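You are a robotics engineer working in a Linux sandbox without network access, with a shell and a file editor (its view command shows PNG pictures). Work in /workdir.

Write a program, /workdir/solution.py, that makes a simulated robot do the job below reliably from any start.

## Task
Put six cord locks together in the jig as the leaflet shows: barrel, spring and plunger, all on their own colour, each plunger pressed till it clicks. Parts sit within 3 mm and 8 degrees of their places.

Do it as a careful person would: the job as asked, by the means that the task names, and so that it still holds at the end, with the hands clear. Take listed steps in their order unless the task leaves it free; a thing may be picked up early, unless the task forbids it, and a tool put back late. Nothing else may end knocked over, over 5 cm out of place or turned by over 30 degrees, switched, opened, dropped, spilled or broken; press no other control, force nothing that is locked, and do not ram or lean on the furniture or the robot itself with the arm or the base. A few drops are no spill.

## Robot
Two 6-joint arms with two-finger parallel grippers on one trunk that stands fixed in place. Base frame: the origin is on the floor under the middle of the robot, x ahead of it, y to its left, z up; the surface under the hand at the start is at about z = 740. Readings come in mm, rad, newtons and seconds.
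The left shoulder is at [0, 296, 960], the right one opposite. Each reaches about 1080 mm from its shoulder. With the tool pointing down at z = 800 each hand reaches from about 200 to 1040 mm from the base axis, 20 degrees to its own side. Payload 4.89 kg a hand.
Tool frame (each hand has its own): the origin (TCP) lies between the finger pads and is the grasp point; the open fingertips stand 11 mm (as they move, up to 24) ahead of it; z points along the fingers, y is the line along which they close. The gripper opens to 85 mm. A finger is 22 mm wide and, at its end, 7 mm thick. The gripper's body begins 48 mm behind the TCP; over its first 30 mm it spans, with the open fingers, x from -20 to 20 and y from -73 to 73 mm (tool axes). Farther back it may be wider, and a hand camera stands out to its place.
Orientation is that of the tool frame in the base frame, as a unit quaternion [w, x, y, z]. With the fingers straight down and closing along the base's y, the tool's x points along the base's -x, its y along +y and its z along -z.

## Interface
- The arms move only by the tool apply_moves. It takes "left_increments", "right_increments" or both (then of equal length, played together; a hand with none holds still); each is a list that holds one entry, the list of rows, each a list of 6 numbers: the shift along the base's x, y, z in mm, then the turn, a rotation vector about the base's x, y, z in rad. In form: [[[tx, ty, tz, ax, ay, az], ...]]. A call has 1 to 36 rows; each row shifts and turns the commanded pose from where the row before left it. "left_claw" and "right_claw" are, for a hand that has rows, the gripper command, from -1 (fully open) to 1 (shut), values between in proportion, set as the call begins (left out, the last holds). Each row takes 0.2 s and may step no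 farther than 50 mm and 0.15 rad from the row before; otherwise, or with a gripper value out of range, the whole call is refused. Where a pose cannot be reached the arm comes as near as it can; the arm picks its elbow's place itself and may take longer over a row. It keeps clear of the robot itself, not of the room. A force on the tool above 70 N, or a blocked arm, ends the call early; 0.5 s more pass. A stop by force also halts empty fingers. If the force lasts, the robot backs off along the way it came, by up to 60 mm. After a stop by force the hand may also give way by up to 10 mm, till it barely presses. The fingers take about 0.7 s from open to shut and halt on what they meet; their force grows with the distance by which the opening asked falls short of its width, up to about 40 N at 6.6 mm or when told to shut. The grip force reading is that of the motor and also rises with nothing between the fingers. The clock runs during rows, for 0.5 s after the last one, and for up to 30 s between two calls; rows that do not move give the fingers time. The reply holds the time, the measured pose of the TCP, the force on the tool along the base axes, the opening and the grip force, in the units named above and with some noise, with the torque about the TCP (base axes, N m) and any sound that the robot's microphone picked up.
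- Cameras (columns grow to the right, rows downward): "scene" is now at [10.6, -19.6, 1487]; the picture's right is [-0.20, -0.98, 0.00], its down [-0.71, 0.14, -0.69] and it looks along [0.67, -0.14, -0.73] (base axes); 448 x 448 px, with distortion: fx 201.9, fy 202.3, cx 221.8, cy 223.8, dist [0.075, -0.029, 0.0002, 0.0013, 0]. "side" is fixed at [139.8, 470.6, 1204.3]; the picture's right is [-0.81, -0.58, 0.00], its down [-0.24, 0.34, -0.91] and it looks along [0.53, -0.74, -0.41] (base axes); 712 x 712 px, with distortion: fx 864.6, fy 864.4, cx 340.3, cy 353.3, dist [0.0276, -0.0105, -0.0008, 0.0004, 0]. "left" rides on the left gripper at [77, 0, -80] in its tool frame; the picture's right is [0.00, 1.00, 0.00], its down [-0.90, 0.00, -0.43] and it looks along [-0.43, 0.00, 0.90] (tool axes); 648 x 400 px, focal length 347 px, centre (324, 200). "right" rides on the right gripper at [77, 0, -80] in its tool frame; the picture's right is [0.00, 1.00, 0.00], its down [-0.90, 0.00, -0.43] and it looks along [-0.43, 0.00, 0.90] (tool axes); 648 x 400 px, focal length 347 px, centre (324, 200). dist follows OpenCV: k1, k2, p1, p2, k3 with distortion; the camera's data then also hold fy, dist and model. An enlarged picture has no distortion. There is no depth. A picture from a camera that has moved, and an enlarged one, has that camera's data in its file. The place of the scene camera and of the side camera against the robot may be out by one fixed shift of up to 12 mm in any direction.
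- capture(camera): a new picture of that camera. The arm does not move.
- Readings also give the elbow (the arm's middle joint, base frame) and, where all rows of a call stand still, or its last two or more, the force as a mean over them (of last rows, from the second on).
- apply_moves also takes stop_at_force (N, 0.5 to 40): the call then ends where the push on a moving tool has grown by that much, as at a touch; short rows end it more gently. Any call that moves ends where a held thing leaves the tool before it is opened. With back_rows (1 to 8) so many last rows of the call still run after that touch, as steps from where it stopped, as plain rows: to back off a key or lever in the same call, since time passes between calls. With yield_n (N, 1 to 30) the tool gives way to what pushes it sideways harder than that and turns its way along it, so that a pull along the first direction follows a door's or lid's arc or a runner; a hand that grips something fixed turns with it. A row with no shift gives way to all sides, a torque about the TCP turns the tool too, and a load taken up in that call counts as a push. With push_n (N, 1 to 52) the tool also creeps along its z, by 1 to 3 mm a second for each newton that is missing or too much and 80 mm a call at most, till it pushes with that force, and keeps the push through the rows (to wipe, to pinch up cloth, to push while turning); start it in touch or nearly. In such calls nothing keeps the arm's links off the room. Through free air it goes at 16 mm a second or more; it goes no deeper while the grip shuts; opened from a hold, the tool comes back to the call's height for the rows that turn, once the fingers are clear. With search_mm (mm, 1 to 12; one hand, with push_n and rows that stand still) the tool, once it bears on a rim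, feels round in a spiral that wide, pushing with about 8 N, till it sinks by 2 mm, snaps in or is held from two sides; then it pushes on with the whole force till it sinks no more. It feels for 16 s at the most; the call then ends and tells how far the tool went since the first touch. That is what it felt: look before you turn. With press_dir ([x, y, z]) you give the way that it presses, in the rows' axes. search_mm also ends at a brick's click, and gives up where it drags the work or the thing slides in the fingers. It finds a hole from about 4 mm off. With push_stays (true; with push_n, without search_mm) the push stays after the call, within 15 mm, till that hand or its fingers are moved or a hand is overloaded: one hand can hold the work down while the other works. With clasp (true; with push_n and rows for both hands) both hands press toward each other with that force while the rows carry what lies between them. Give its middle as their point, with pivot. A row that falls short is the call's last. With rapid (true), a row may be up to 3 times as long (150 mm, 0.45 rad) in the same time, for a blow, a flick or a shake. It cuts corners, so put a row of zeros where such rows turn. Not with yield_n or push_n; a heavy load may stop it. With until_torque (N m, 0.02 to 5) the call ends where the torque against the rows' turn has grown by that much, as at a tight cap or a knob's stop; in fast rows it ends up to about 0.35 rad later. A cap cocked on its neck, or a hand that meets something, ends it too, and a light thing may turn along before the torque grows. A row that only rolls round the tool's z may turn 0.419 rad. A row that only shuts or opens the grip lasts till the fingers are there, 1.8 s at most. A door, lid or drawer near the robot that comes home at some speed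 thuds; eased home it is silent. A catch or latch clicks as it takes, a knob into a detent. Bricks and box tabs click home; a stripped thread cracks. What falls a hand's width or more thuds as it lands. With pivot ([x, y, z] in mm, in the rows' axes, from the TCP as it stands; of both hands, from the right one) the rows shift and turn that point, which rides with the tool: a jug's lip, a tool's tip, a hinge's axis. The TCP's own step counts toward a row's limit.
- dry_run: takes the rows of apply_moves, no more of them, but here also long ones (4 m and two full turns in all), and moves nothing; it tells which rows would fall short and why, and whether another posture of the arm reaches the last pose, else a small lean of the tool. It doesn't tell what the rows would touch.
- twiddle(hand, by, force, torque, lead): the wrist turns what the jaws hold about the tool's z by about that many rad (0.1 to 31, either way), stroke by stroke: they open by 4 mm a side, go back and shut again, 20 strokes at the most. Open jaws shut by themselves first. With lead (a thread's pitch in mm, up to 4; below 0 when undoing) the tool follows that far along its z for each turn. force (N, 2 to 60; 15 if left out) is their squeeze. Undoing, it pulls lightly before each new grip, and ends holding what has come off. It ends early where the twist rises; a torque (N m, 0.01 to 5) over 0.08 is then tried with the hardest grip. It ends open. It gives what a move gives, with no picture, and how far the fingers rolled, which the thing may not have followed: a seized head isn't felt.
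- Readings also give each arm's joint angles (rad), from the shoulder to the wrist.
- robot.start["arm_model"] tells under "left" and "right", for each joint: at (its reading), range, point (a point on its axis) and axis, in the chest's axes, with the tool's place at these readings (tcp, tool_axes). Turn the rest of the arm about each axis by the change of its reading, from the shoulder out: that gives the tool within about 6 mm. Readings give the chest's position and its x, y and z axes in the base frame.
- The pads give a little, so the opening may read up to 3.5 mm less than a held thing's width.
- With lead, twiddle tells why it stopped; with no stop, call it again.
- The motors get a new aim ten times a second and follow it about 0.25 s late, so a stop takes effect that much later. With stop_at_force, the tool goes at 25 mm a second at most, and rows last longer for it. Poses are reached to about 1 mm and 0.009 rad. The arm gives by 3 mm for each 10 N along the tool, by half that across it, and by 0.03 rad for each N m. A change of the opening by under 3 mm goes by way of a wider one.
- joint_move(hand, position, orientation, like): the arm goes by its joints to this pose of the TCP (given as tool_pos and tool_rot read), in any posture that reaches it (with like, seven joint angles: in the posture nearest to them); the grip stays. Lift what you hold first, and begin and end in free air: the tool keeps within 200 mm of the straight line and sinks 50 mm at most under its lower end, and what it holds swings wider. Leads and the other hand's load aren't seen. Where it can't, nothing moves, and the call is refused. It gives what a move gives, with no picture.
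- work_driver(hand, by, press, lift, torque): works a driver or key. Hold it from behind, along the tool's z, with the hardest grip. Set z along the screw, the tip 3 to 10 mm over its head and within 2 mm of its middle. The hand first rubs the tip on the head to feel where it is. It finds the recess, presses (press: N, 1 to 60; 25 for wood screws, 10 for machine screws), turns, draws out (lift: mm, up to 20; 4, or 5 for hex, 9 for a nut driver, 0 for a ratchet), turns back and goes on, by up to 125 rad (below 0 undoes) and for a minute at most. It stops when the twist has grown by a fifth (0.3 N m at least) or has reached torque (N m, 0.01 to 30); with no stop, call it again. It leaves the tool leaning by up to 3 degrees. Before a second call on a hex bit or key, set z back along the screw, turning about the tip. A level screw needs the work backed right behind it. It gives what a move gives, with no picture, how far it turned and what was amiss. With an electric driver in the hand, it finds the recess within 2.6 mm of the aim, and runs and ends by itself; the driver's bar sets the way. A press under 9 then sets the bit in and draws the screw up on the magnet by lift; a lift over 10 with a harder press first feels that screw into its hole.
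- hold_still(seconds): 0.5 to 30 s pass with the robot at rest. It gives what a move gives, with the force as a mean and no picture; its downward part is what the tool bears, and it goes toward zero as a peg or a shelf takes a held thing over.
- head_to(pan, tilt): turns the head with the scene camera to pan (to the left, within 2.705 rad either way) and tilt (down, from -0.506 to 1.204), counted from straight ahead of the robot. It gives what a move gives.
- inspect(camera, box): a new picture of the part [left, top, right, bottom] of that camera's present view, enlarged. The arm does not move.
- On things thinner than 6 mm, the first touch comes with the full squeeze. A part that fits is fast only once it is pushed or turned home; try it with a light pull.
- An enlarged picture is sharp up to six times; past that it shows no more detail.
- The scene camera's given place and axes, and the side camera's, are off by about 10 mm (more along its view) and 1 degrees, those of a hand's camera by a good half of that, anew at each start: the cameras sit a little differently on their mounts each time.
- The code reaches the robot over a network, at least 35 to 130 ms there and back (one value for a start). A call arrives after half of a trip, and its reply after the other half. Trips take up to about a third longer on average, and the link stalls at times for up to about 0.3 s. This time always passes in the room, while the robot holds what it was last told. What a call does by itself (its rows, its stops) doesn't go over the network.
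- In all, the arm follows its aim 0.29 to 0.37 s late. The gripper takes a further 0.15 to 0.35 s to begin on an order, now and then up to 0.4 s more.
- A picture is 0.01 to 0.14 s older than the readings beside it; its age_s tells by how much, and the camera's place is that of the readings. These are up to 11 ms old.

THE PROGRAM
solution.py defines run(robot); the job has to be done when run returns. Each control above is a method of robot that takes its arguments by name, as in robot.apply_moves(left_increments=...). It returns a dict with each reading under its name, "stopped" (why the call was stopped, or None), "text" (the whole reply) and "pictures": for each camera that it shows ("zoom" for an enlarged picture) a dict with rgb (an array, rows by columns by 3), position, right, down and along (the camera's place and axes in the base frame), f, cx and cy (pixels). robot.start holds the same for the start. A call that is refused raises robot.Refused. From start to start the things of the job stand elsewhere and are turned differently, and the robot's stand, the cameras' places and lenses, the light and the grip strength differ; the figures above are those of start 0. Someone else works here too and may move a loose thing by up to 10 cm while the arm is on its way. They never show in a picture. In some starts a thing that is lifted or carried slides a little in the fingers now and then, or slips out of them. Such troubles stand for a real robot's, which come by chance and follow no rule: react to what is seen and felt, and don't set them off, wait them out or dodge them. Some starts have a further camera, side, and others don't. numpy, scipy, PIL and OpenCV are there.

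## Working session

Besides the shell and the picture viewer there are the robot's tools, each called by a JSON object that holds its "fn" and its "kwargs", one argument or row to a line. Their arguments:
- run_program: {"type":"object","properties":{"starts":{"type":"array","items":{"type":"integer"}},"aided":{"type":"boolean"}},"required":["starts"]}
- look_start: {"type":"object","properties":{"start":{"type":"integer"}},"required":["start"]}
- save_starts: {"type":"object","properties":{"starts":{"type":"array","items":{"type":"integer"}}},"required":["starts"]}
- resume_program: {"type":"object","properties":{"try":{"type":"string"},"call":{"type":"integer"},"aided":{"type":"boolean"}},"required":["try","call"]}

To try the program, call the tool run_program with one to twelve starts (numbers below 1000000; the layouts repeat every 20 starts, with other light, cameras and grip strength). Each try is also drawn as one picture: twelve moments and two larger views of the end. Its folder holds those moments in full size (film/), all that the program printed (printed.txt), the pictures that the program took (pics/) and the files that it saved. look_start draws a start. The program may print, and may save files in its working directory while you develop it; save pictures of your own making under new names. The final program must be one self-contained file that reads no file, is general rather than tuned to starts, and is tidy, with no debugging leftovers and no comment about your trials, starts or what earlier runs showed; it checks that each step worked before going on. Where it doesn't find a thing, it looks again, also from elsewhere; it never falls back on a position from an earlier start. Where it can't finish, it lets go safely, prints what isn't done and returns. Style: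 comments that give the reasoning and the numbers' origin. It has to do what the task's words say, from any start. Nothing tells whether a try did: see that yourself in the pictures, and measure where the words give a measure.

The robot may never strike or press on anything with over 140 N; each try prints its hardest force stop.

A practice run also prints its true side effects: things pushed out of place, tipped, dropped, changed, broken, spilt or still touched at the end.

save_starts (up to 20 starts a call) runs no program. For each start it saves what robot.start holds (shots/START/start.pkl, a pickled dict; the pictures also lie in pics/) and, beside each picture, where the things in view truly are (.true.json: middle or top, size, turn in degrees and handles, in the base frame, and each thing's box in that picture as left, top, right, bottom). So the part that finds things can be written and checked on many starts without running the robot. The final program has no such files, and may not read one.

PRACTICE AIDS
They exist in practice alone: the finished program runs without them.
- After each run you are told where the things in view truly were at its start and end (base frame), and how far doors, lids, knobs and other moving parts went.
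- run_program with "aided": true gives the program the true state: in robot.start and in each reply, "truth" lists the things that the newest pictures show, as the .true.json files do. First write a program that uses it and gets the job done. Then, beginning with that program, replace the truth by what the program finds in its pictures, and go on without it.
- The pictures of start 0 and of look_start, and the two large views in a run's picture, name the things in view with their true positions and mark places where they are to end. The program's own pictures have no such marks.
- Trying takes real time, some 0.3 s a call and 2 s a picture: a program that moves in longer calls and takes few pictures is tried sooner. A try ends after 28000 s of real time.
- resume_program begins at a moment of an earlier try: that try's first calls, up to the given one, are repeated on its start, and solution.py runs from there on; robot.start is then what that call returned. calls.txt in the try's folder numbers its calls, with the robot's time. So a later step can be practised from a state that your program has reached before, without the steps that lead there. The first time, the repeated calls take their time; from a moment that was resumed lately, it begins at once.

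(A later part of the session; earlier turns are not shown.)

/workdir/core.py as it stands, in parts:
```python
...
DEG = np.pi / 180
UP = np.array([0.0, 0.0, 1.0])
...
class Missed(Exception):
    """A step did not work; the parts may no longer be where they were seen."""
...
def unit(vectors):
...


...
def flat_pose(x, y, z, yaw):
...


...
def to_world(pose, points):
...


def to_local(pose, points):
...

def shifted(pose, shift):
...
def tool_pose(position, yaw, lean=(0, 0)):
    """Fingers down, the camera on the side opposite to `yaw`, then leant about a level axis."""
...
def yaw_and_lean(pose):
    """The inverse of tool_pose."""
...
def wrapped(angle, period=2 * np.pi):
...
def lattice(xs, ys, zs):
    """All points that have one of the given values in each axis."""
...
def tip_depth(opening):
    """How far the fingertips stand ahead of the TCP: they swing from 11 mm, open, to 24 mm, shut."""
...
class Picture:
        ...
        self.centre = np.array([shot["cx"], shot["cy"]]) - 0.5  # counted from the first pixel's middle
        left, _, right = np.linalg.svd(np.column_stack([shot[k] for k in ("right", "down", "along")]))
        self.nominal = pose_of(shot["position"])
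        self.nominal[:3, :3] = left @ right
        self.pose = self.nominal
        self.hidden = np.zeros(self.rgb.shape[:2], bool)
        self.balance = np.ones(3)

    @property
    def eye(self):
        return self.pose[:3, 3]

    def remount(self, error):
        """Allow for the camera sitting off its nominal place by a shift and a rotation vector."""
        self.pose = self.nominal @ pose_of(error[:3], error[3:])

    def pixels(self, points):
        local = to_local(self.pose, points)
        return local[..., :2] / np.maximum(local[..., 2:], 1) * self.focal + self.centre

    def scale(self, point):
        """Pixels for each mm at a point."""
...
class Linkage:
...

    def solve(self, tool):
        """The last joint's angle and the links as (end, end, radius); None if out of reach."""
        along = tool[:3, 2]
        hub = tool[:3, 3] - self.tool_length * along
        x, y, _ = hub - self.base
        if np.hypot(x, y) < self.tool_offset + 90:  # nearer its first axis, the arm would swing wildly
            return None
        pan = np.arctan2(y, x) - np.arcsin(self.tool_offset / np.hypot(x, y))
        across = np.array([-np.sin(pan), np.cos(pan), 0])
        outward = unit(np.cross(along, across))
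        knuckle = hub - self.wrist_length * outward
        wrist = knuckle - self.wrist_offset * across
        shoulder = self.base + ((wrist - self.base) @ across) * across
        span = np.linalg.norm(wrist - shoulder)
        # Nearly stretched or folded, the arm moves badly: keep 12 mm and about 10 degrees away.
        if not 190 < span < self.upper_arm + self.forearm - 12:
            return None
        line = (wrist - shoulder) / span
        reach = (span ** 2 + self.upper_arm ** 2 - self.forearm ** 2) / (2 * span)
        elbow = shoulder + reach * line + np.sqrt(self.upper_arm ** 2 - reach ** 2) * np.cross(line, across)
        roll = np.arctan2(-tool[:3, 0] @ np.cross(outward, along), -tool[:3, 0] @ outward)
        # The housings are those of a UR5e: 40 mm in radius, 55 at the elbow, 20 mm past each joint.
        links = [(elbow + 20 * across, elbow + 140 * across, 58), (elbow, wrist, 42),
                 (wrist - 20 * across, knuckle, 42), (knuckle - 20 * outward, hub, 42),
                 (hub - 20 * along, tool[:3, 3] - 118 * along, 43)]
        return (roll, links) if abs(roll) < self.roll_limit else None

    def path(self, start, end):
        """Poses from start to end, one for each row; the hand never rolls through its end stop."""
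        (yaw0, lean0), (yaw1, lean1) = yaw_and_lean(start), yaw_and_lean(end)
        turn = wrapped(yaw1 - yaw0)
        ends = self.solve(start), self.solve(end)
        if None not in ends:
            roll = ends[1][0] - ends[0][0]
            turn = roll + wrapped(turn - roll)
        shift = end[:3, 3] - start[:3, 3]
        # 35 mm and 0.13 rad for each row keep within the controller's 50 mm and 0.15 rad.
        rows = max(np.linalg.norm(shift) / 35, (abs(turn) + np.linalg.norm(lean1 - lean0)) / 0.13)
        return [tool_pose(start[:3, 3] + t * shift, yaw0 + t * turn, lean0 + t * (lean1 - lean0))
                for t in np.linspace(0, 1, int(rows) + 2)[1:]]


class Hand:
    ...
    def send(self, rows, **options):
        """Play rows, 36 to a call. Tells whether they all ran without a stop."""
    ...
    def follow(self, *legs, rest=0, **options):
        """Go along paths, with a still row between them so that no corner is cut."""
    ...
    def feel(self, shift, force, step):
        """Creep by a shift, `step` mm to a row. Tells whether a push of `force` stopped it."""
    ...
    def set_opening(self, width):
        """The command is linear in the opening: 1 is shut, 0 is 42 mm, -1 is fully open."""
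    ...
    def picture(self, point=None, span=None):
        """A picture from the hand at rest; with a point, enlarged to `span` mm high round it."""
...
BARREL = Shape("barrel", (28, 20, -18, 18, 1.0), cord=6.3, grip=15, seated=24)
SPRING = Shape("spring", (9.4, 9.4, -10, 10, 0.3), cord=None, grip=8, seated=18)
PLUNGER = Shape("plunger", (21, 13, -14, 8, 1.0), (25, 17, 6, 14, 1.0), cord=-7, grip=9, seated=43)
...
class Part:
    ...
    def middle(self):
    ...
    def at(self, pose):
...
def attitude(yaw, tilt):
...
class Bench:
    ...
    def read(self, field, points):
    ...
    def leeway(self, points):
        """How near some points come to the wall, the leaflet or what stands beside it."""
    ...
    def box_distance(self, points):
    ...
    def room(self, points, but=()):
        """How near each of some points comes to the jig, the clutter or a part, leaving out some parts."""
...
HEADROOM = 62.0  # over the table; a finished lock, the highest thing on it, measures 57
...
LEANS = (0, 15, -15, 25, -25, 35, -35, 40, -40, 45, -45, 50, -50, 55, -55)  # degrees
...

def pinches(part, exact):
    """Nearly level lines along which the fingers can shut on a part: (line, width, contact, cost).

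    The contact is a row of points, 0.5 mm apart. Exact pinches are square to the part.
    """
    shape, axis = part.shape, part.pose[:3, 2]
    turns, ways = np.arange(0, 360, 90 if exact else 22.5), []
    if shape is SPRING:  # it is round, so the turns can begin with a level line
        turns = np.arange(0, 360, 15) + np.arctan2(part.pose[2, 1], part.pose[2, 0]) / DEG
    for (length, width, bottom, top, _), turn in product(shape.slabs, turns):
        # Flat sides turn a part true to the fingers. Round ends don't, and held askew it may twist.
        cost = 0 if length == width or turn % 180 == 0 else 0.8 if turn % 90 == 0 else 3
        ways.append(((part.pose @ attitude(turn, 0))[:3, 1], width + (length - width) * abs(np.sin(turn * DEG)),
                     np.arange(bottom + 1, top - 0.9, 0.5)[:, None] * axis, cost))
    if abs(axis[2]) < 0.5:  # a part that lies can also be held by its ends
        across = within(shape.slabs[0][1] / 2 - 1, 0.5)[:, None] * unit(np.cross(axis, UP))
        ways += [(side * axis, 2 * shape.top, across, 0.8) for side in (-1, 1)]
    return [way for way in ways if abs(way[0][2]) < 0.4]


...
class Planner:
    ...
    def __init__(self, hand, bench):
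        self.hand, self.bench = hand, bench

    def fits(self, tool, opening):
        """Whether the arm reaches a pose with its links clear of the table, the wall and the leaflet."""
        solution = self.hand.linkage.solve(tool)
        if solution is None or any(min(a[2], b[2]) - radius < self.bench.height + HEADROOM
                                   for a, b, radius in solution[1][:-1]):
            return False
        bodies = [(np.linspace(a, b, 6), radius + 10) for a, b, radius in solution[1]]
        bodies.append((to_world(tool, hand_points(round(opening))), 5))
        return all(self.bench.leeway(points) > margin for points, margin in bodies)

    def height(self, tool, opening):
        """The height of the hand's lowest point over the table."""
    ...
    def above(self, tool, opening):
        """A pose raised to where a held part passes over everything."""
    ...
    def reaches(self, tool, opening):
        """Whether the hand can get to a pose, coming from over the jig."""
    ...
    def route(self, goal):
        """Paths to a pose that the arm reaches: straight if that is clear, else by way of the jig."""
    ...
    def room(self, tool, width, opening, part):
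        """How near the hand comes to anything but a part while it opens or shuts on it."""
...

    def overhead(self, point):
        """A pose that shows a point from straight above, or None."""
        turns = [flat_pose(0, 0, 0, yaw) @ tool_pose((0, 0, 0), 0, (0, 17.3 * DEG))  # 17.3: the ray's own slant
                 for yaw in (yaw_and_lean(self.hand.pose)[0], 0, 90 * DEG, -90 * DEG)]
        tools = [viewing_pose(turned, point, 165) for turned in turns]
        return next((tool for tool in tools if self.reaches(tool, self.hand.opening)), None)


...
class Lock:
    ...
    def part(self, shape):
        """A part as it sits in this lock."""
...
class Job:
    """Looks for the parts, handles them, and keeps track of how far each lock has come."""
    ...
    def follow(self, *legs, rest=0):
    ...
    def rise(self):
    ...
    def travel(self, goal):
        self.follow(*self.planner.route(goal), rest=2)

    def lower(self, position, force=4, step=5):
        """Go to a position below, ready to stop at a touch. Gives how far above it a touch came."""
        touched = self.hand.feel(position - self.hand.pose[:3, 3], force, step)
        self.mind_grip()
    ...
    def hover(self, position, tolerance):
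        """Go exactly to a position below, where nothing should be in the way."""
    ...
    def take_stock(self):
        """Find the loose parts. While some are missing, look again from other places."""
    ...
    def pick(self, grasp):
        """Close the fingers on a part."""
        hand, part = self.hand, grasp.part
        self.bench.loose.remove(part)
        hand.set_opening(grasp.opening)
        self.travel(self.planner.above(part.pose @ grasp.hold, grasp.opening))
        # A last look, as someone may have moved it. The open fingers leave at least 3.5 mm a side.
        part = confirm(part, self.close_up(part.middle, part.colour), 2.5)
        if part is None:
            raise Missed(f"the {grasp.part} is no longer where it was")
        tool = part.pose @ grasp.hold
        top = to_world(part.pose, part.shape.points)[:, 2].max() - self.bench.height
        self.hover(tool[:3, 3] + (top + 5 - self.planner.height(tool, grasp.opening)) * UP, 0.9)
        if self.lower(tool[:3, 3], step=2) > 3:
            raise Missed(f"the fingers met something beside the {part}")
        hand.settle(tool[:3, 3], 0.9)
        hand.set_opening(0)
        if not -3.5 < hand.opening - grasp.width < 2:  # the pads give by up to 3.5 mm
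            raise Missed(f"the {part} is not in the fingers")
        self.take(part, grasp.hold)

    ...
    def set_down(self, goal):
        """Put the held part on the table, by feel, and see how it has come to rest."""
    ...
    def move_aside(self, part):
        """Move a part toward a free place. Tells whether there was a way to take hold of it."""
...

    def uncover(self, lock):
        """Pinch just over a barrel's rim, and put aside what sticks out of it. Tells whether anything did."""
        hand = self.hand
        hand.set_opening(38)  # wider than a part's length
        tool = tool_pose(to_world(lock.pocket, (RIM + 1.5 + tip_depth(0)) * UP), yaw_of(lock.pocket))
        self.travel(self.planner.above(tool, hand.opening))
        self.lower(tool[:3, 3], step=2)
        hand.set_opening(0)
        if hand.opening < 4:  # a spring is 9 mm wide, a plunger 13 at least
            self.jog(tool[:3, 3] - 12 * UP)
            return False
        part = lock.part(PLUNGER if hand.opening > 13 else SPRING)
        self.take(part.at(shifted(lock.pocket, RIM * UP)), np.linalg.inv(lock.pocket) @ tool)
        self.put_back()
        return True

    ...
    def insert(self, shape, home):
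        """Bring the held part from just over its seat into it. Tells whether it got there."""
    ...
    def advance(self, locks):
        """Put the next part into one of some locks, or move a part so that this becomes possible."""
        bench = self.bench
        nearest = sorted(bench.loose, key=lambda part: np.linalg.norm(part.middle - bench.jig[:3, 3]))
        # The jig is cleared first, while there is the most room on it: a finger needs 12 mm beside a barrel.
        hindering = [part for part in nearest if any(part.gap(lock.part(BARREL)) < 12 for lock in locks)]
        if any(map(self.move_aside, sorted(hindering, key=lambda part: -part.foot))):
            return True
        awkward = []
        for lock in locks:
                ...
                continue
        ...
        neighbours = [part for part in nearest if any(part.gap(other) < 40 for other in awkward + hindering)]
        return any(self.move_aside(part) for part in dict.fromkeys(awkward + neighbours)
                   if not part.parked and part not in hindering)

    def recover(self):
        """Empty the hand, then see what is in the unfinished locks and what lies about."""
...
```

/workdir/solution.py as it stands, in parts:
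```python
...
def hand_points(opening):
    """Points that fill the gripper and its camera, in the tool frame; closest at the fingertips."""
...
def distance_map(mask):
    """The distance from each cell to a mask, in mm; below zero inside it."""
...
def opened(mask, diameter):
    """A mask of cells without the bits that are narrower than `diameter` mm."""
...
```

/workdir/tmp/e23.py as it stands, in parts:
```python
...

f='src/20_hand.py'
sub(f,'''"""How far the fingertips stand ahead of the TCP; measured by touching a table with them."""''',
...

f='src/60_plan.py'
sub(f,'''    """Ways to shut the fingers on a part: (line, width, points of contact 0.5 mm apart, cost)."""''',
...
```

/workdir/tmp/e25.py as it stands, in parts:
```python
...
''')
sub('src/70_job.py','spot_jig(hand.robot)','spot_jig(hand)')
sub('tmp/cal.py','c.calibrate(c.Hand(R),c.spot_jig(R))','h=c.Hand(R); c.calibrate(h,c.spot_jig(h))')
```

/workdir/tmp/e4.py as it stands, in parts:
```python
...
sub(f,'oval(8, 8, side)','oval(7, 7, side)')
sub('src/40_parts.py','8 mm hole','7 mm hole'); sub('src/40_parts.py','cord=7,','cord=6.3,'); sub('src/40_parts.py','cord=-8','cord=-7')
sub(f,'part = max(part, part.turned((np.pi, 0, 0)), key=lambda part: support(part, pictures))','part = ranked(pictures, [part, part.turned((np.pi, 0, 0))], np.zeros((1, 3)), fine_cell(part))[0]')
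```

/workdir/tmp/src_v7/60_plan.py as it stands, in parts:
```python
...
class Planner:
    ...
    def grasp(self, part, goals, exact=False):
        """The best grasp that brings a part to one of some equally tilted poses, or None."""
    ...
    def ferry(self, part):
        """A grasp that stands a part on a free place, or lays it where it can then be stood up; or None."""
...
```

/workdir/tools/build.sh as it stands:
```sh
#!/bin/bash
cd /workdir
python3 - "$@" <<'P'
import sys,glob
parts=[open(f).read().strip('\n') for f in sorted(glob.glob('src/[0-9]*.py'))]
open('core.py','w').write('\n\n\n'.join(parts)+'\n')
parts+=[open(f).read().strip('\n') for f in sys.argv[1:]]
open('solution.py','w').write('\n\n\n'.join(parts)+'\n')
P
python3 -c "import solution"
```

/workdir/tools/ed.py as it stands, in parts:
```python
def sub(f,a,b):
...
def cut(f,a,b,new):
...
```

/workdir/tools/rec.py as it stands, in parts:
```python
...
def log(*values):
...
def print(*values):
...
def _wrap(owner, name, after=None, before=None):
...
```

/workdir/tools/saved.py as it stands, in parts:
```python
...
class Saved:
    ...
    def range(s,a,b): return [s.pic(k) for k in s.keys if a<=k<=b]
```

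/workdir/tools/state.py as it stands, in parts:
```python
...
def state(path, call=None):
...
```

View /workdir/tmp/m.png

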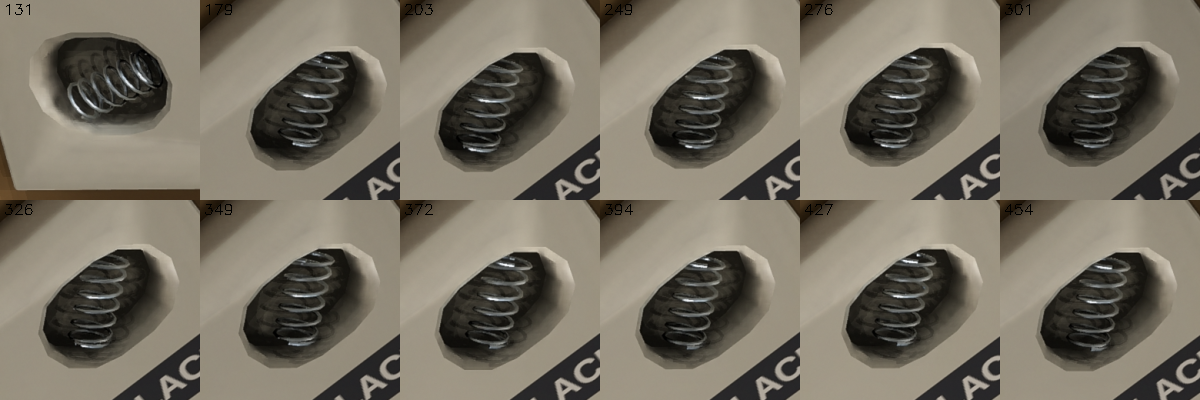

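```bash
cd /workdir && cat > tmp/e1.py <<'P'
import sys; sys.path.insert(0,'tools')
from ed import *
H='src/20_hand.py'; P='src/60_plan.py'; J='src/70_job.py'
cut(H,'    def solve(self, tool):','    def path(self','''    def wrist(self, tool):
        """The wrist's hub, the axes of its first two joints, and the last joint's angle."""
        along = tool[:3, 2]
        hub = tool[:3, 3] - self.tool_length * along
        x, y, _ = hub - self.base
        pan = np.arctan2(y, x) - np.arcsin(min(self.tool_offset / np.hypot(x, y), 1))
        across = np.array([-np.sin(pan), np.cos(pan), 0])
        outward = unit(np.cross(along, across))
        return hub, across, outward, np.arctan2(-tool[:3, 0] @ np.cross(outward, along), -tool[:3, 0] @ outward)

    def links(self, tool):
        """The arm's links as (end, end, radius); None if the pose is out of reach."""
        hub, across, outward, roll = self.wrist(tool)
        # Nearer its first axis than 90 mm past the least, the arm would swing wildly.
        if abs(roll) > self.roll_limit or np.linalg.norm((hub - self.base)[:2]) < self.tool_offset + 90:
            return None
        knuckle = hub - self.wrist_length * outward
        wrist = knuckle - self.wrist_offset * across
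        shoulder = self.base + ((wrist - self.base) @ across) * across
        span = np.linalg.norm(wrist - shoulder)
        # Nearly stretched or folded, the arm moves badly: keep 12 mm and about 10 degrees away.
        if not 190 < span < self.upper_arm + self.forearm - 12:
            return None
        line, along = (wrist - shoulder) / span, tool[:3, 2]
        reach = (span ** 2 + self.upper_arm ** 2 - self.forearm ** 2) / (2 * span)
        elbow = shoulder + reach * line + np.sqrt(self.upper_arm ** 2 - reach ** 2) * np.cross(line, across)
        # The housings are those of a UR5e: 40 mm in radius, 55 at the elbow, 20 mm past each joint.
        return [(elbow + 20 * across, elbow + 140 * across, 58), (elbow, wrist, 42),
                (wrist - 20 * across, knuckle, 42), (knuckle - 20 * outward, hub, 42),
                (hub - 20 * along, tool[:3, 3] - 118 * along, 43)]

''')
cut(H,'        turn = wrapped(yaw1 - yaw0)','        shift = end[:3, 3] - start','''        roll = self.wrist(end)[3] - self.wrist(start)[3]
        turn = roll + wrapped(yaw1 - yaw0 - roll)
''')
sub(P,'''        self.hand, self.bench = hand, bench
''','''        self.hand, self.bench = hand, bench
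        self.barred = []  # poses that the arm has fallen short of
''')
cut(P,'        solution = self.hand.linkage.solve(tool)','        bodies.append((to_world(tool, hand_points','''        links = self.hand.linkage.links(tool)
        if links is None or any(near(tool, pose) for pose in self.barred):
            return False
        if any(min(a[2], b[2]) - radius < self.bench.height + HEADROOM for a, b, radius in links[:-1]):
            return False
        bodies = [(np.linspace(a, b, 6), radius + 10) for a, b, radius in links]
''')
sub(P,'''def pinches(part, exact):''','''def near(pose, other):
    """Whether two poses are the same, within twice the 8 mm and 0.05 rad by which a long move may end off."""
    return np.all(abs(pose - other) < (0.1, 0.1, 0.1, 16))


def pinches(part, exact):''')
sub(P,'''    def overhead(self, point):''','''    def rake(self, part):
        """A pose with the shut fingertips on top of a part, and a shift that draws it into the open; or None."""
        bench, turns = self.bench, np.arange(16) * np.pi / 8
        ways = np.c_[np.cos(turns), np.sin(turns), 0 * turns]
        # A part that stands may tip over, so the table has to be bare for a part's length past the way's middle.
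        free = np.min([bench.read(bench.bare, part.middle + length * ways) for length in (30, 45, 60)], 0)
        if part.foot > bench.height + 1 or free.max() < BARREL.width / 2:
            return None
        shift, tools = 45 * ways[free.argmax()], []
        for lean, axis, turn in product(LEANS, np.eye(2), turns):
            tool = flat_pose(0, 0, 0, turn) @ tool_pose((0, 0, 0), 0, lean * DEG * axis)
            edges = to_world(tool, lattice((-11, 0, 11), (-7, 0, 7), tip_depth(0)))
            lowest = edges[edges[:, 2] < edges[:, 2].min() + 0.1].mean(0)
            tools.append(shifted(tool, np.r_[part.middle[:2], part.crown] - lowest))
        return next(((tool, shift) for tool in tools if self.reaches(tool, 0)
                     and all(self.fits(pose, 0) and self.room(pose, 0, 0, part) > 3
                             for pose in (shifted(tool, share * shift - 2 * UP) for share in (0, 0.5, 1)))), None)

    def overhead(self, point):''')
sub('src/40_parts.py','''    @property
    def tilt(self):''','''    @property
    def crown(self):
        return to_world(self.pose, self.shape.points)[:, 2].max()

    @property
    def tilt(self):''')
sub(J,'''        top = to_world(part.pose, part.shape.points)[:, 2].max() - self.bench.height
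''','''        top = part.crown - self.bench.height
''')
sub(J,'''        self.follow(*self.planner.route(goal), rest=2)
''','''        self.follow(*self.planner.route(goal), rest=2)
        if not near(self.hand.pose, goal):  # the robot keeps clear of itself, and counts that as no stop
            self.planner.barred.append(goal)
            raise Missed("the arm fell short of its aim")
''')
sub(J,'''    def uncover(self, lock):''','''    def rake(self, part):
        """Draw a part out of a nook with the shut fingertips on top of it. Tells whether there was a way."""
        hand, plan = self.hand, self.planner.rake(part)
        if plan is None:
            return False
        tool, shift = plan
        hand.set_opening(0)
        self.travel(self.planner.above(tool, 0))
        self.hover(tool[:3, 3] + 6 * UP, 0.9)
        if self.lower(tool[:3, 3] - 5 * UP, force=3, step=1):
            hand.send([np.r_[-UP, 0, 0, 0]])  # 1 mm more keeps about 3 N on it
            hand.feel(shift, force=15, step=3)
        self.rise()
        return True

    def uncover(self, lock):''')
sub(J,'''        return any(self.move_aside(part) for part in dict.fromkeys(awkward + neighbours)
                   if not part.parked and part not in hindering)
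''','''        if any(self.move_aside(part) for part in dict.fromkeys(awkward + neighbours)
               if not part.parked and part not in hindering):
            return True
        # Where a raked part ends isn't known, so this counts as a dead end and all is looked at afresh.
        any(self.rake(part) for part in dict.fromkeys(awkward) if not part.parked)
        return False
''')
P
python3 tmp/e1.py && grep -n "solve(" src/*.py tools/*.py | grep -v linalg; tools/build.sh && cp tmp/solution_v7.py solution.py
cat > tmp/t45.py <<'P'
import sys; sys.path.insert(0,'tools'); sys.path.insert(0,'.')
import os; os.environ['OMP_NUM_THREADS']='1'; os.environ['OPENBLAS_NUM_THREADS']='1'
from state import *
from core import *
import time
job=state('runs/'+sys.argv[1],200); pl=job.planner; b=job.bench; b.loose=[]; b.seated=[]; job.L=None
for u,v in ((185,-374),(200,-385),(170,-385),(150,-390),(0,-393),(-200,-390),(-240,-385),(185,-355)):
    for shape,tilt in ((PLUNGER,0),(BARREL,90),(SPRING,90)):
        p=Part(shape,'red',b.jig@flat_pose(u,v,0,0.3)@attitude(90,tilt)); p=p.at(shifted(p.pose,(b.height-p.foot)*UP)); b.loose=[p]
        t=time.time(); r=pl.rake(p)
        print(u,v,shape.name[0],tilt,'tall %.0f'%b.read(b.tall,p.middle[None])[0],r and (round(yaw_and_lean(r[0])[0]/DEG),(yaw_and_lean(r[0])[1]/DEG).round().tolist(),r[1][:2].round().tolist()),'%.1fs'%(time.time()-t),end=' | ')
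    print()
im=np.dstack([np.clip(b.tall*4+128,0,255),np.clip(b.bare*4+128,0,255),np.clip(b.clutter*4+128,0,255)]).astype(np.uint8); im[b.tall<0]=0; im[(b.clutter<0)&(b.tall>0)]=(0,0,255)
cv2.imwrite('tmp/map_%s.png'%sys.argv[2],cv2.resize(im[::-1,::-1][:,200:],None,fx=1.6,fy=1.6,interpolation=cv2.INTER_NEAREST))
P
(python3 tmp/t45.py 027_start211 a > tmp/o1.txt 2>&1 &); python3 tmp/t45.py 027_start200 b > tmp/o2.txt 2>&1; sleep 8; cat tmp/o1.txt; echo; cat tmp/o2.txt; python3 -c "
import cv2,numpy as np; cv2.imwrite('tmp/m.png',np.hstack([cv2.imread('tmp/map_a.png'),cv2.imread('tmp/map_b.png')]))"
```

```text
185 -374 p 0 tall 31 None 0.0s | 185 -374 b 90 tall 31 None 0.0s | 185 -374 s 90 tall 31 None 0.0s | 
200 -385 p 0 tall 20 None 0.0s | 200 -385 b 90 tall 20 None 0.0s | 200 -385 s 90 tall 20 None 0.0s | 
170 -385 p 0 tall 20 None 0.0s | 170 -385 b 90 tall 20 None 0.0s | 170 -385 s 90 tall 20 None 0.0s | 
150 -390 p 0 tall 15 None 0.0s | 150 -390 b 90 tall 15 None 0.0s | 150 -390 s 90 tall 15 None 0.0s | 
0 -393 p 0 tall 12 None 0.1s | 0 -393 b 90 tall 12 None 0.1s | 0 -393 s 90 tall 12 None 0.1s | 
-200 -390 p 0 tall 15 None 0.1s | -200 -390 b 90 tall 15 None 0.1s | -200 -390 s 90 tall 15 None 0.1s | 
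-240 -385 p 0 tall 20 None 0.1s | -240 -385 b 90 tall 20 None 0.1s | -240 -385 s 90 tall 20 None 0.1s | 
185 -355 p 0 tall 22 (-135, [-28.0, -28.0], [-32.0, 32.0]) 0.1s | 185 -355 b 90 tall 22 None 0.2s | 185 -355 s 90 tall 22 None 0.2s | 

185 -374 p 0 tall 33 None 0.1s | 185 -374 b 90 tall 33 None 0.1s | 185 -374 s 90 tall 33 None 0.1s | 
200 -385 p 0 tall 22 None 0.1s | 200 -385 b 90 tall 22 None 0.1s | 200 -385 s 90 tall 22 None 0.1s | 
170 -385 p 0 tall 22 (22, [-42.0, -17.0], [-42.0, 17.0]) 0.1s | 170 -385 b 90 tall 22 (22, [-42.0, -17.0], [-42.0, 17.0]) 0.1s | 170 -385 s 90 tall 22 None 0.1s | 
150 -390 p 0 tall 17 (0, [-40.0, -0.0], [0.0, 45.0]) 0.1s | 150 -390 b 90 tall 17 (0, [-40.0, -0.0], [0.0, 45.0]) 0.1s | 150 -390 s 90 tall 17 None 0.1s | 
0 -393 p 0 tall 14 (0, [-55.0, -0.0], [42.0, 17.0]) 0.2s | 0 -393 b 90 tall 14 None 0.2s | 0 -393 s 90 tall 14 None 0.2s | 
-200 -390 p 0 tall 17 (0, [-40.0, -0.0], [0.0, 45.0]) 0.1s | -200 -390 b 90 tall 17 (0, [-40.0, -0.0], [0.0, 45.0]) 0.1s | -200 -390 s 90 tall 17 None 0.2s | 
-240 -385 p 0 tall 22 (0, [-40.0, -0.0], [32.0, 32.0]) 0.1s | -240 -385 b 90 tall 22 (0, [-40.0, -0.0], [32.0, 32.0]) 0.1s | -240 -385 s 90 tall 22 (90, [-45.0, 0.0], [32.0, 32.0]) 0.1s | 
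185 -355 p 0 tall 18 (-135, [-32.0, -32.0], [-42.0, 17.0]) 0.1s | 185 -355 b 90 tall 18 None 0.1s | 185 -355 s 90 tall 18 None 0.1s | 
```

View /workdir/tmp/m.png

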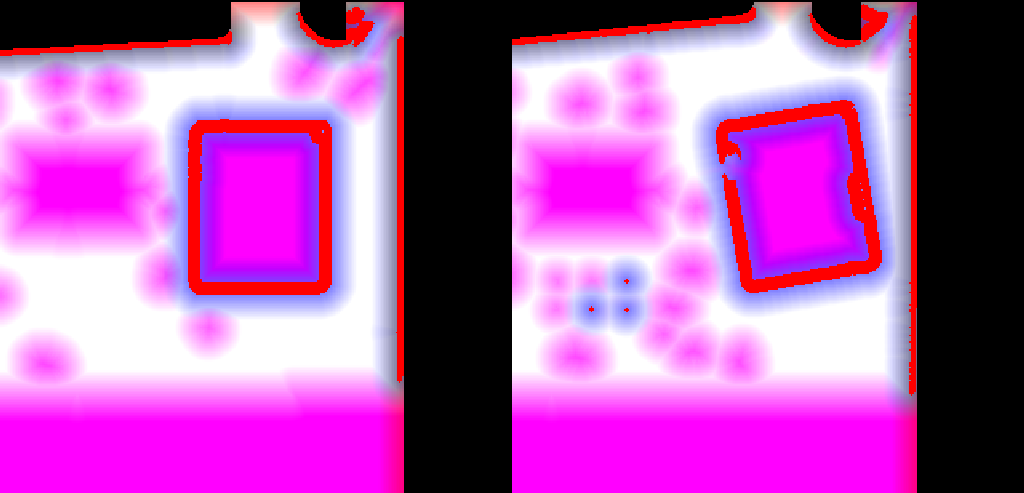

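```bash
cd /workdir && python3 - <<'P'
import sys; sys.path.insert(0,'tools')
from ed import *
P='src/60_plan.py'
sub(P,'''            tools.append(shifted(tool, np.r_[part.middle[:2], part.crown] - lowest))
''','''            if to_world(tool, hand_points(0))[:, 2].min() > lowest[2] - 0.5:  # not the palm or the camera
                tools.append(shifted(tool, np.r_[part.middle[:2], part.crown] - lowest))
''')
sub('tmp/t45.py',"job.L=None\n","job.L=None\nb.bare=distance_map(opened(b.bare<0,50)|(b.clutter<0)|(b.tall<0))\n")
sub('tmp/t45.py',"((PLUNGER,0),(BARREL,90),(SPRING,90))","((PLUNGER,0),(SPRING,0),(PLUNGER,90),(SPRING,90))")
sub('tmp/t45.py',"'tall %.0f'%b.read(b.tall,p.middle[None])[0],","")
sub('tmp/t45.py',",'%.1fs'%(time.time()-t),end",",end")
sub('tmp/t45.py',"print(u,v,shape.name[0],tilt,","print(shape.name[0],tilt,")
sub('tmp/t45.py',"    print()","    print(u,v)")
P
tools/build.sh; cp tmp/solution_v7.py solution.py; for r in 027_start211 027_start200 027_start203 027_start206; do python3 tmp/t45.py $r a | tr -d ' ' | sed 's/\.0//g'; echo; done
```

```text
p0(-135,[-32,-32],[-42,17])|s0(-135,[-32,-32],[-42,17])|p90(-135,[-32,-32],[-42,17])|s90None|185-374
p0None|s0None|p90None|s90None|200-385
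p0(22,[-42,-17],[-32,32])|s0(22,[-42,-17],[-32,32])|p90(22,[-42,-17],[-32,32])|s90None|170-385
p0(0,[-45,-0],[-17,42])|s0None|p90None|s90None|150-390
p0None|s0None|p90None|s90None|0-393
p0None|s0None|p90None|s90None|-200-390
p0None|s0None|p90None|s90None|-240-385
p0(-135,[-28,-28],[-45,0])|s0None|p90None|s90None|185-355

p0None|s0None|p90None|s90None|185-374
p0None|s0None|p90None|s90None|200-385
p0(22,[-42,-17],[-17,42])|s0(22,[-42,-17],[-17,42])|p90(22,[-42,-17],[-17,42])|s90None|170-385
p0(0,[-40,-0],[0,45])|s0(0,[-40,-0],[0,45])|p90(0,[-40,-0],[0,45])|s90None|150-390
p0None|s0None|p90None|s90None|0-393
p0(0,[-40,-0],[0,45])|s0(0,[-40,-0],[0,45])|p90(0,[-40,-0],[0,45])|s90None|-200-390
p0(0,[-40,-0],[32,32])|s0(0,[-40,-0],[32,32])|p90(0,[-40,-0],[32,32])|s90(90,[-45,0],[32,32])|-240-385
p0(-135,[-32,-32],[-45,0])|s0None|p90None|s90None|185-355

p0None|s0None|p90None|s90None|185-374
p0None|s0None|p90None|s90None|200-385
p0(22,[-42,-17],[-32,32])|s0(22,[-42,-17],[-32,32])|p90(22,[-42,-17],[-32,32])|s90None|170-385
p0(0,[-45,-0],[-17,42])|s0None|p90None|s90None|150-390
p0None|s0None|p90None|s90None|0-393
p0(0,[-45,-0],[0,45])|s0(0,[-45,-0],[0,45])|p90(0,[-45,-0],[0,45])|s90None|-200-390
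p0(0,[-40,-0],[32,32])|s0(0,[-40,-0],[32,32])|p90(0,[-40,-0],[32,32])|s90(0,[-45,-0],[32,32])|-240-385
p0None|s0None|p90None|s90None|185-355

p0None|s0None|p90None|s90None|185-374
p0None|s0None|p90None|s90None|200-385
p0(22,[-42,-17],[-32,32])|s0(22,[-42,-17],[-32,32])|p90(22,[-42,-17],[-32,32])|s90None|170-385
p0(0,[-45,-0],[-17,42])|s0None|p90None|s90None|150-390
p0None|s0None|p90None|s90None|0-393
p0(0,[-45,-0],[0,45])|s0(0,[-45,-0],[0,45])|p90(0,[-45,-0],[0,45])|s90None|-200-390
p0(0,[-40,-0],[32,32])|s0(0,[-40,-0],[32,32])|p90(0,[-40,-0],[32,32])|s90(0,[-45,-0],[32,32])|-240-385
p0(-135,[-32,-32],[-45,0])|s0None|p90None|s90None|185-355
```

```bash
cd /workdir && cat > tmp/t46.py <<'P'
import sys; sys.path.insert(0,'tools'); sys.path.insert(0,'.')
from state import *
from core import *
for run in sys.argv[1:]:
  job=state('runs/'+run,200); pl=job.planner; b=job.bench; b.loose=[]; b.seated=[]; job.L=None
  for u,v,h in ((185,-374,28),(185,-374,9.4),(185,-355,17),(200,-385,28),(0,-393,17),(-200,-390,17)):
    res=[]
    for lean,axis,turn in product((25,35,40,45,50,55,60,-25,-35,-40,-45,-50,-55,-60),np.eye(2),np.arange(32)*np.pi/16):
        tool=flat_pose(0,0,0,turn)@tool_pose((0,0,0),0,lean*DEG*axis)
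        e=to_world(tool,lattice((-11,0,11),(-7,0,7),tip_depth(0))); low=e[e[:,2]<e[:,2].min()+.1].mean(0)
        tool=shifted(tool,to_world(b.jig,(u,v,h))-low); links=job.hand.linkage.links(tool)
        if links is None or pl.height(tool,0)<min(h-.5,8): continue
        pts=to_world(tool,hand_points(0)); hh=np.clip((pts[:,2]-b.height)/100,0,1); d=(1-hh)*b.read(b.tall,pts)+hh*b.read(b.taller,pts)
        lk=min(b.leeway(np.linspace(a,c,6))-r-10 for a,c,r in links); lo=min(min(a[2],c[2])-r-b.height-HEADROOM for a,c,r in links[:-1]); rm=pl.room(tool,0,0,None)-3
        res.append((min(d.min()-5,lk,lo,rm),round(d.min()-5),hand_points(0)[d.argmin()].round().tolist(),round(lk),round(lo),round(rm),lean,int(axis[1]),round(turn/DEG),pl.reaches(tool,0) if min(d.min()-5,lk,lo)>0 else None))
    res.sort(key=lambda r:-r[0]); print(run[-3:],u,v,h,res[0][1:],res[1][1:])
P
python3 tmp/t46.py 027_start211 027_start200 027_start203
```

```text
211 185 -374 28 (11, [-55.0, -25.0, -78.0], 30, 18, 10, -50, 0, 34, True) (8, [100.0, 25.0, -78.0], 13, 11, 10, 50, 0, 225, True)
211 185 -374 9.4 (2, [-55.0, -25.0, -78.0], 11, 46, 0, -40, 0, 34, True) (2, [100.0, 25.0, -78.0], 5, 17, 0, 45, 0, 225, True)
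211 185 -355 17 (1, [100.0, 25.0, -78.0], 11, 48, -1, 40, 0, 225, True) (7, [100.0, 25.0, -78.0], 19, 25, -1, 45, 0, 225, True)
211 200 -385 28 (-3, [100.0, 25.0, -78.0], 3, 11, 11, 50, 0, 225, None) (-4, [-55.0, -25.0, -78.0], 20, 17, 9, -50, 0, 34, None)
211 0 -393 17 (-1, [11.0, 7.0, 24.0], 64, 22, -1, 55, 0, 180, None) (-1, [-11.0, -7.0, 24.0], 64, 22, -1, -55, 0, 0, None)
211 -200 -390 17 (-3, [-11.0, -7.0, 24.0], 38, 71, -1, -55, 0, 315, None) (-4, [-11.0, -7.0, 24.0], 8, 71, -1, -55, 0, 304, None)
200 185 -374 28 (11, [-55.0, -25.0, -78.0], 18, 23, 12, -50, 0, 34, True) (7, [-55.0, -25.0, -78.0], 7, 47, 12, -45, 0, 34, True)
200 185 -374 9.4 (7, [-55.0, -25.0, -78.0], 7, 28, 3, -45, 0, 34, True) (10, [-14.0, 22.0, -12.0], 18, 4, 3, -50, 0, 34, True)
200 185 -355 17 (5, [11.0, -7.0, 10.0], 4, 29, -1, 45, 0, 225, True) (2, [-55.0, -25.0, -78.0], 12, 60, -1, -40, 0, 34, True)
200 200 -385 28 (0, [-55.0, -25.0, -78.0], 18, -3, 3, -55, 0, 34, None) (-4, [-55.0, -25.0, -78.0], 8, 23, 9, -50, 0, 34, None)
200 0 -393 17 (-1, [11.0, 7.0, 24.0], 24, 80, 3, 45, 0, 180, None) (-1, [-11.0, -7.0, 24.0], 24, 80, 3, -45, 0, 0, None)
200 -200 -390 17 (4, [11.0, 7.0, 24.0], 60, 31, 4, 55, 0, 180, False) (4, [-11.0, -7.0, 24.0], 60, 31, 4, -55, 0, 0, True)
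203 185 -374 28 (11, [-55.0, -25.0, -78.0], 12, 25, 12, -50, 0, 34, True) (7, [-55.0, -25.0, -78.0], 1, 49, 12, -45, 0, 34, True)
203 185 -374 9.4 (10, [-14.0, 22.0, -12.0], 12, 6, 4, -50, 0, 34, True) (7, [-55.0, -25.0, -78.0], 1, 30, 4, -45, 0, 34, True)
203 185 -355 17 (4, [11.0, -7.0, 14.0], 7, 6, -1, 50, 0, 225, True) (2, [-55.0, -25.0, -78.0], 5, 62, -1, -40, 0, 34, True)
203 200 -385 28 (1, [-55.0, -25.0, -78.0], 12, -1, 3, -55, 0, 34, None) (-4, [-55.0, -25.0, -78.0], 2, 24, 9, -50, 0, 34, None)
203 0 -393 17 (-1, [11.0, 7.0, 24.0], 41, 50, -1, 55, 0, 180, None) (-1, [-11.0, -7.0, 24.0], 41, 50, -1, -55, 0, 0, None)
203 -200 -390 17 (2, [11.0, 7.0, 24.0], 51, 41, 4, 55, 0, 180, False) (2, [-11.0, -7.0, 24.0], 51, 41, 4, -55, 0, 0, True)
```

```bash
cd /workdir && python3 - <<'P'
import sys; sys.path.insert(0,'tools')
from ed import *
P='src/60_plan.py'
sub(P,"np.arange(16) * np.pi / 8\n        ways","np.arange(0, 360, 7.5) * DEG\n        ways")
sub(P,"self.room(pose, 0, 0, part) > 3","self.room(pose, 0, 0, part) > 1.2")
P
cat > tmp/x8.py <<'P'
_wrap(Planner, 'rake', lambda r, s, p: log('rake plan', p, r and yaw_and_lean(r[0])[0] / DEG, r and yaw_and_lean(r[0])[1] / DEG, r and r[1]))
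_wrap(Hand, 'feel', lambda r, s, shift, force, step: force in (3, 15) and log('   feel', shift, r, s.pose[:3, 3], s.force))
def _work(job):
    b, pl = job.bench, job.planner
    job.take_stock()
    true_leeway, true_room = b.leeway, b.room
    for shape in (PLUNGER, BARREL, SPRING):
      try:
        corner = to_world(b.jig, (185, -374, 10))
        for p in [p for p in b.loose if np.linalg.norm(p.middle - corner) < 110]: job.move_aside(p)
        part = next(p for p in sorted(b.loose, key=lambda p: np.linalg.norm(p.middle - b.jig[:3, 3])) if p.shape is shape and p.tilt < 0.1 and b.box_distance(p.middle[None])[0] > 25 and not p.parked)
        b.leeway = lambda pts: true_leeway(pts) + 6
        for u, v in ((185, -374), (180, -372), (175, -370), (170, -366), (160, -360), (150, -355)):
            g = pl.grasp(part, [b.jig @ flat_pose(u, v, shape.top, y * DEG) for y in range(0, 360, 15)])
            if g: break
        log('PLACE', part, u, v, bool(g))
        if not g: b.leeway = true_leeway; continue
        name, others = str(part), [p for p in b.loose if p is not part]
        job.pick(g); job.set_down(g.goal); b.leeway = true_leeway
        for k in range(3):
            part = min((p for p in b.loose if str(p) == name), key=lambda p: np.linalg.norm(p.middle - corner))
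            log('NOW', part, to_local(b.jig, part.middle), 'ferry', bool(pl.ferry(part)))
            if k == 2 or not job.rake(part): break
            job.hand.picture()
            b.loose.remove(part); job.take_stock()
        log('OUT', job.move_aside(part))
      except Missed as m:
        log('MISSED', m); b.leeway = true_leeway; job.recover()
Job.work = _work
P
tools/build.sh tools/rec.py tmp/x8.py
```

```text
(no output)
```

{"fn": "run_program", "kwargs": {
  "starts": [0,3,6]
}}

```text
start 0: the program ran to its end; ended at 965 s after 479 calls; force stops 0; side effects: none; picture: runs/033_start0/film.png
truly, at the start (base frame, mm): lock barrel middle [642.0, -355.0, 758.0], turned -97.0 degrees; barrel spring middle [563.0, -320.0, 750.0], turned 96.0 degrees; lock barrel middle [640.0, -119.0, 758.0], turned 32.0 degrees; barrel spring middle [803.0, -114.0, 750.0], turned -146.0 degrees; lock barrel middle [611.0, 123.0, 758.0], turned -105.0 degrees; barrel spring middle [884.0, -288.0, 750.0], turned 89.0 degrees; lock barrel middle [533.0, -212.0, 758.0], turned 79.0 degrees; barrel spring middle [867.0, -115.0, 750.0], turned 60.0 degrees; lock barrel middle [549.0, -26.0, 758.0], turned 32.0 degrees; barrel spring middle [708.0, -115.0, 750.0], turned 7.0 degrees; lock barrel middle [534.0, -75.0, 758.0], turned 174.0 degrees; barrel spring middle [721.0, -361.0, 750.0], turned -30.0 degrees; oval plunger middle [841.0, -295.0, 754.0], turned 102.0 degrees; oval plunger middle [596.0, -332.0, 754.0], turned 76.0 degrees; oval plunger middle [770.0, -407.0, 758.0], turned 10.0 degrees; oval plunger middle [527.0, -417.0, 754.0], turned -166.0 degrees
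truly, at the end (base frame, mm): lock barrel middle [642.0, -355.0, 758.0], turned -97.0 degrees; barrel spring middle [563.0, -320.0, 750.0], turned 96.0 degrees; lock barrel middle [876.0, -170.0, 758.0], turned 121.0 degrees; barrel spring middle [803.0, -114.0, 750.0], turned -146.0 degrees; lock barrel middle [611.0, 123.0, 758.0], turned -105.0 degrees; barrel spring middle [884.0, -288.0, 750.0], turned 89.0 degrees; lock barrel middle [533.0, -212.0, 758.0], turned 79.0 degrees; barrel spring middle [867.0, -115.0, 750.0], turned 60.0 degrees; lock barrel middle [549.0, -26.0, 758.0], turned 32.0 degrees; barrel spring middle [585.0, -121.0, 750.0], turned 22.0 degrees; lock barrel middle [534.0, -75.0, 758.0], turned 174.0 degrees; barrel spring middle [721.0, -361.0, 750.0], turned -30.0 degrees; oval plunger middle [841.0, -295.0, 754.0], turned 102.0 degrees; oval plunger middle [596.0, -332.0, 754.0], turned 76.0 degrees; oval plunger middle [770.0, -407.0, 758.0], turned 10.0 degrees; oval plunger middle [527.0, -417.0, 754.0], turned -166.0 degrees
480 Not done: the barrel of a black lock, the spring of a black lock, the plunger of a black lock, the barrel of a

start 3: the program ran to its end; ended at 790 s after 390 calls; force stops 0; side effects: none; picture: runs/033_start3/film.png
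truly, at the start (base frame, mm): lock barrel middle [667.0, 161.0, 758.0], turned -127.0 degrees; barrel spring middle [417.0, -409.0, 750.0], turned 69.0 degrees; lock barrel middle [464.0, 3.0, 758.0], turned -110.0 degrees; barrel spring middle [608.0, -94.0, 750.0], turned -51.0 degrees; lock barrel middle [445.0, -45.0, 758.0], turned -91.0 degrees; barrel spring middle [755.0, -412.0, 750.0], turned 1.0 degrees; lock barrel middle [599.0, 35.0, 762.0], turned -38.0 degrees; barrel spring middle [783.0, -23.0, 750.0], turned 169.0 degrees; lock barrel middle [766.0, -81.0, 758.0], turned 74.0 degrees; barrel spring middle [566.0, -283.0, 750.0], turned -78.0 degrees; lock barrel middle [423.0, -121.0, 758.0], turned -33.0 degrees; barrel spring middle [425.0, -328.0, 750.0], turned 49.0 degrees; oval plunger middle [741.0, -292.0, 754.0], turned 158.0 degrees; oval plunger middle [497.0, -527.0, 754.0], turned 177.0 degrees; oval plunger middle [419.0, -452.0, 754.0], turned -125.0 degrees; oval plunger middle [583.0, -247.0, 754.0], turned 65.0 degrees
truly, at the end (base frame, mm): lock barrel middle [667.0, 161.0, 758.0], turned -127.0 degrees; barrel spring middle [417.0, -409.0, 750.0], turned 69.0 degrees; lock barrel middle [464.0, 3.0, 758.0], turned -110.0 degrees; barrel spring middle [608.0, -94.0, 750.0], turned -51.0 degrees; lock barrel middle [445.0, -45.0, 758.0], turned -91.0 degrees; barrel spring middle [821.0, -352.0, 745.0], turned 60.0 degrees; lock barrel middle [599.0, 35.0, 762.0], turned -38.0 degrees; barrel spring middle [783.0, -23.0, 750.0], turned 169.0 degrees; lock barrel middle [744.0, -189.0, 758.0], turned -45.0 degrees; barrel spring middle [797.0, -547.0, 745.0], turned -172.0 degrees; lock barrel middle [423.0, -121.0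, 758.0], turned -33.0 degrees; barrel spring middle [425.0, -328.0, 750.0], turned 49.0 degrees; oval plunger middle [746.0, -424.0, 748.0], turned 169.0 degrees; oval plunger middle [497.0, -527.0, 754.0], turned 177.0 degrees; oval plunger middle [419.0, -452.0, 754.0], turned -125.0 degrees; oval plunger middle [583.0, -247.0, 754.0], turned 65.0 degrees
391 Not done: the barrel of a black lock, the spring of a black lock, the plunger of a black lock, the barrel of a

start 6: the program ran to its end; ended at 865 s after 400 calls; force stops 0; side effects: none; picture: runs/033_start6/film.png
truly, at the start (base frame, mm): lock barrel middle [847.0, 16.0, 758.0], turned 22.0 degrees; barrel spring middle [872.0, -290.0, 750.0], turned 112.0 degrees; lock barrel middle [661.0, -166.0, 758.0], turned 57.0 degrees; barrel spring middle [527.0, -231.0, 750.0], turned 114.0 degrees; lock barrel middle [676.0, -107.0, 762.0], turned 150.0 degrees; barrel spring middle [841.0, -192.0, 750.0], turned -152.0 degrees; lock barrel middle [608.0, 72.0, 758.0], turned 167.0 degrees; barrel spring middle [706.0, -384.0, 750.0], turned 38.0 degrees; lock barrel middle [677.0, -319.0, 758.0], turned -10.0 degrees; barrel spring middle [827.0, -360.0, 750.0], turned 177.0 degrees; lock barrel middle [823.0, 66.0, 758.0], turned -10.0 degrees; barrel spring middle [592.0, -411.0, 750.0], turned 49.0 degrees; oval plunger middle [802.0, -453.0, 758.0], turned -149.0 degrees; oval plunger middle [576.0, -518.0, 754.0], turned 105.0 degrees; oval plunger middle [727.0, -518.0, 758.0], turned -154.0 degrees; oval plunger middle [865.0, -549.0, 754.0], turned 140.0 degrees
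truly, at the end (base frame, mm): lock barrel middle [847.0, 16.0, 758.0], turned 22.0 degrees; barrel spring middle [872.0, -290.0, 750.0], turned 112.0 degrees; lock barrel middle [930.0, -654.0, 758.0], turned -46.0 degrees; barrel spring middle [527.0, -231.0, 750.0], turned 114.0 degrees; lock barrel middle [676.0, -107.0, 762.0], turned 150.0 degrees; barrel spring middle [841.0, -192.0, 750.0], turned -152.0 degrees; lock barrel middle [608.0, 72.0, 758.0], turned 167.0 degrees; barrel spring middle [894.0, -639.0, 745.0], turned 104.0 degrees; lock barrel middle [677.0, -319.0, 758.0], turned -10.0 degrees; barrel spring middle [827.0, -360.0, 750.0], turned 177.0 degrees; lock barrel middle [823.0, 66.0, 758.0], turned -10.0 degrees; barrel spring middle [592.0, -411.0, 750.0], turned 49.0 degrees; oval plunger middle [555.0, -172.0, 754.0], turned -133.0 degrees; oval plunger middle [576.0, -518.0, 754.0], turned 105.0 degrees; oval plunger middle [727.0, -518.0, 758.0], turned -154.0 degrees; oval plunger middle [865.0, -549.0, 754.0], turned 140.0 degrees
401 Not done: the barrel of a black lock, the spring of a black lock, the plunger of a black lock, the barrel of a
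```

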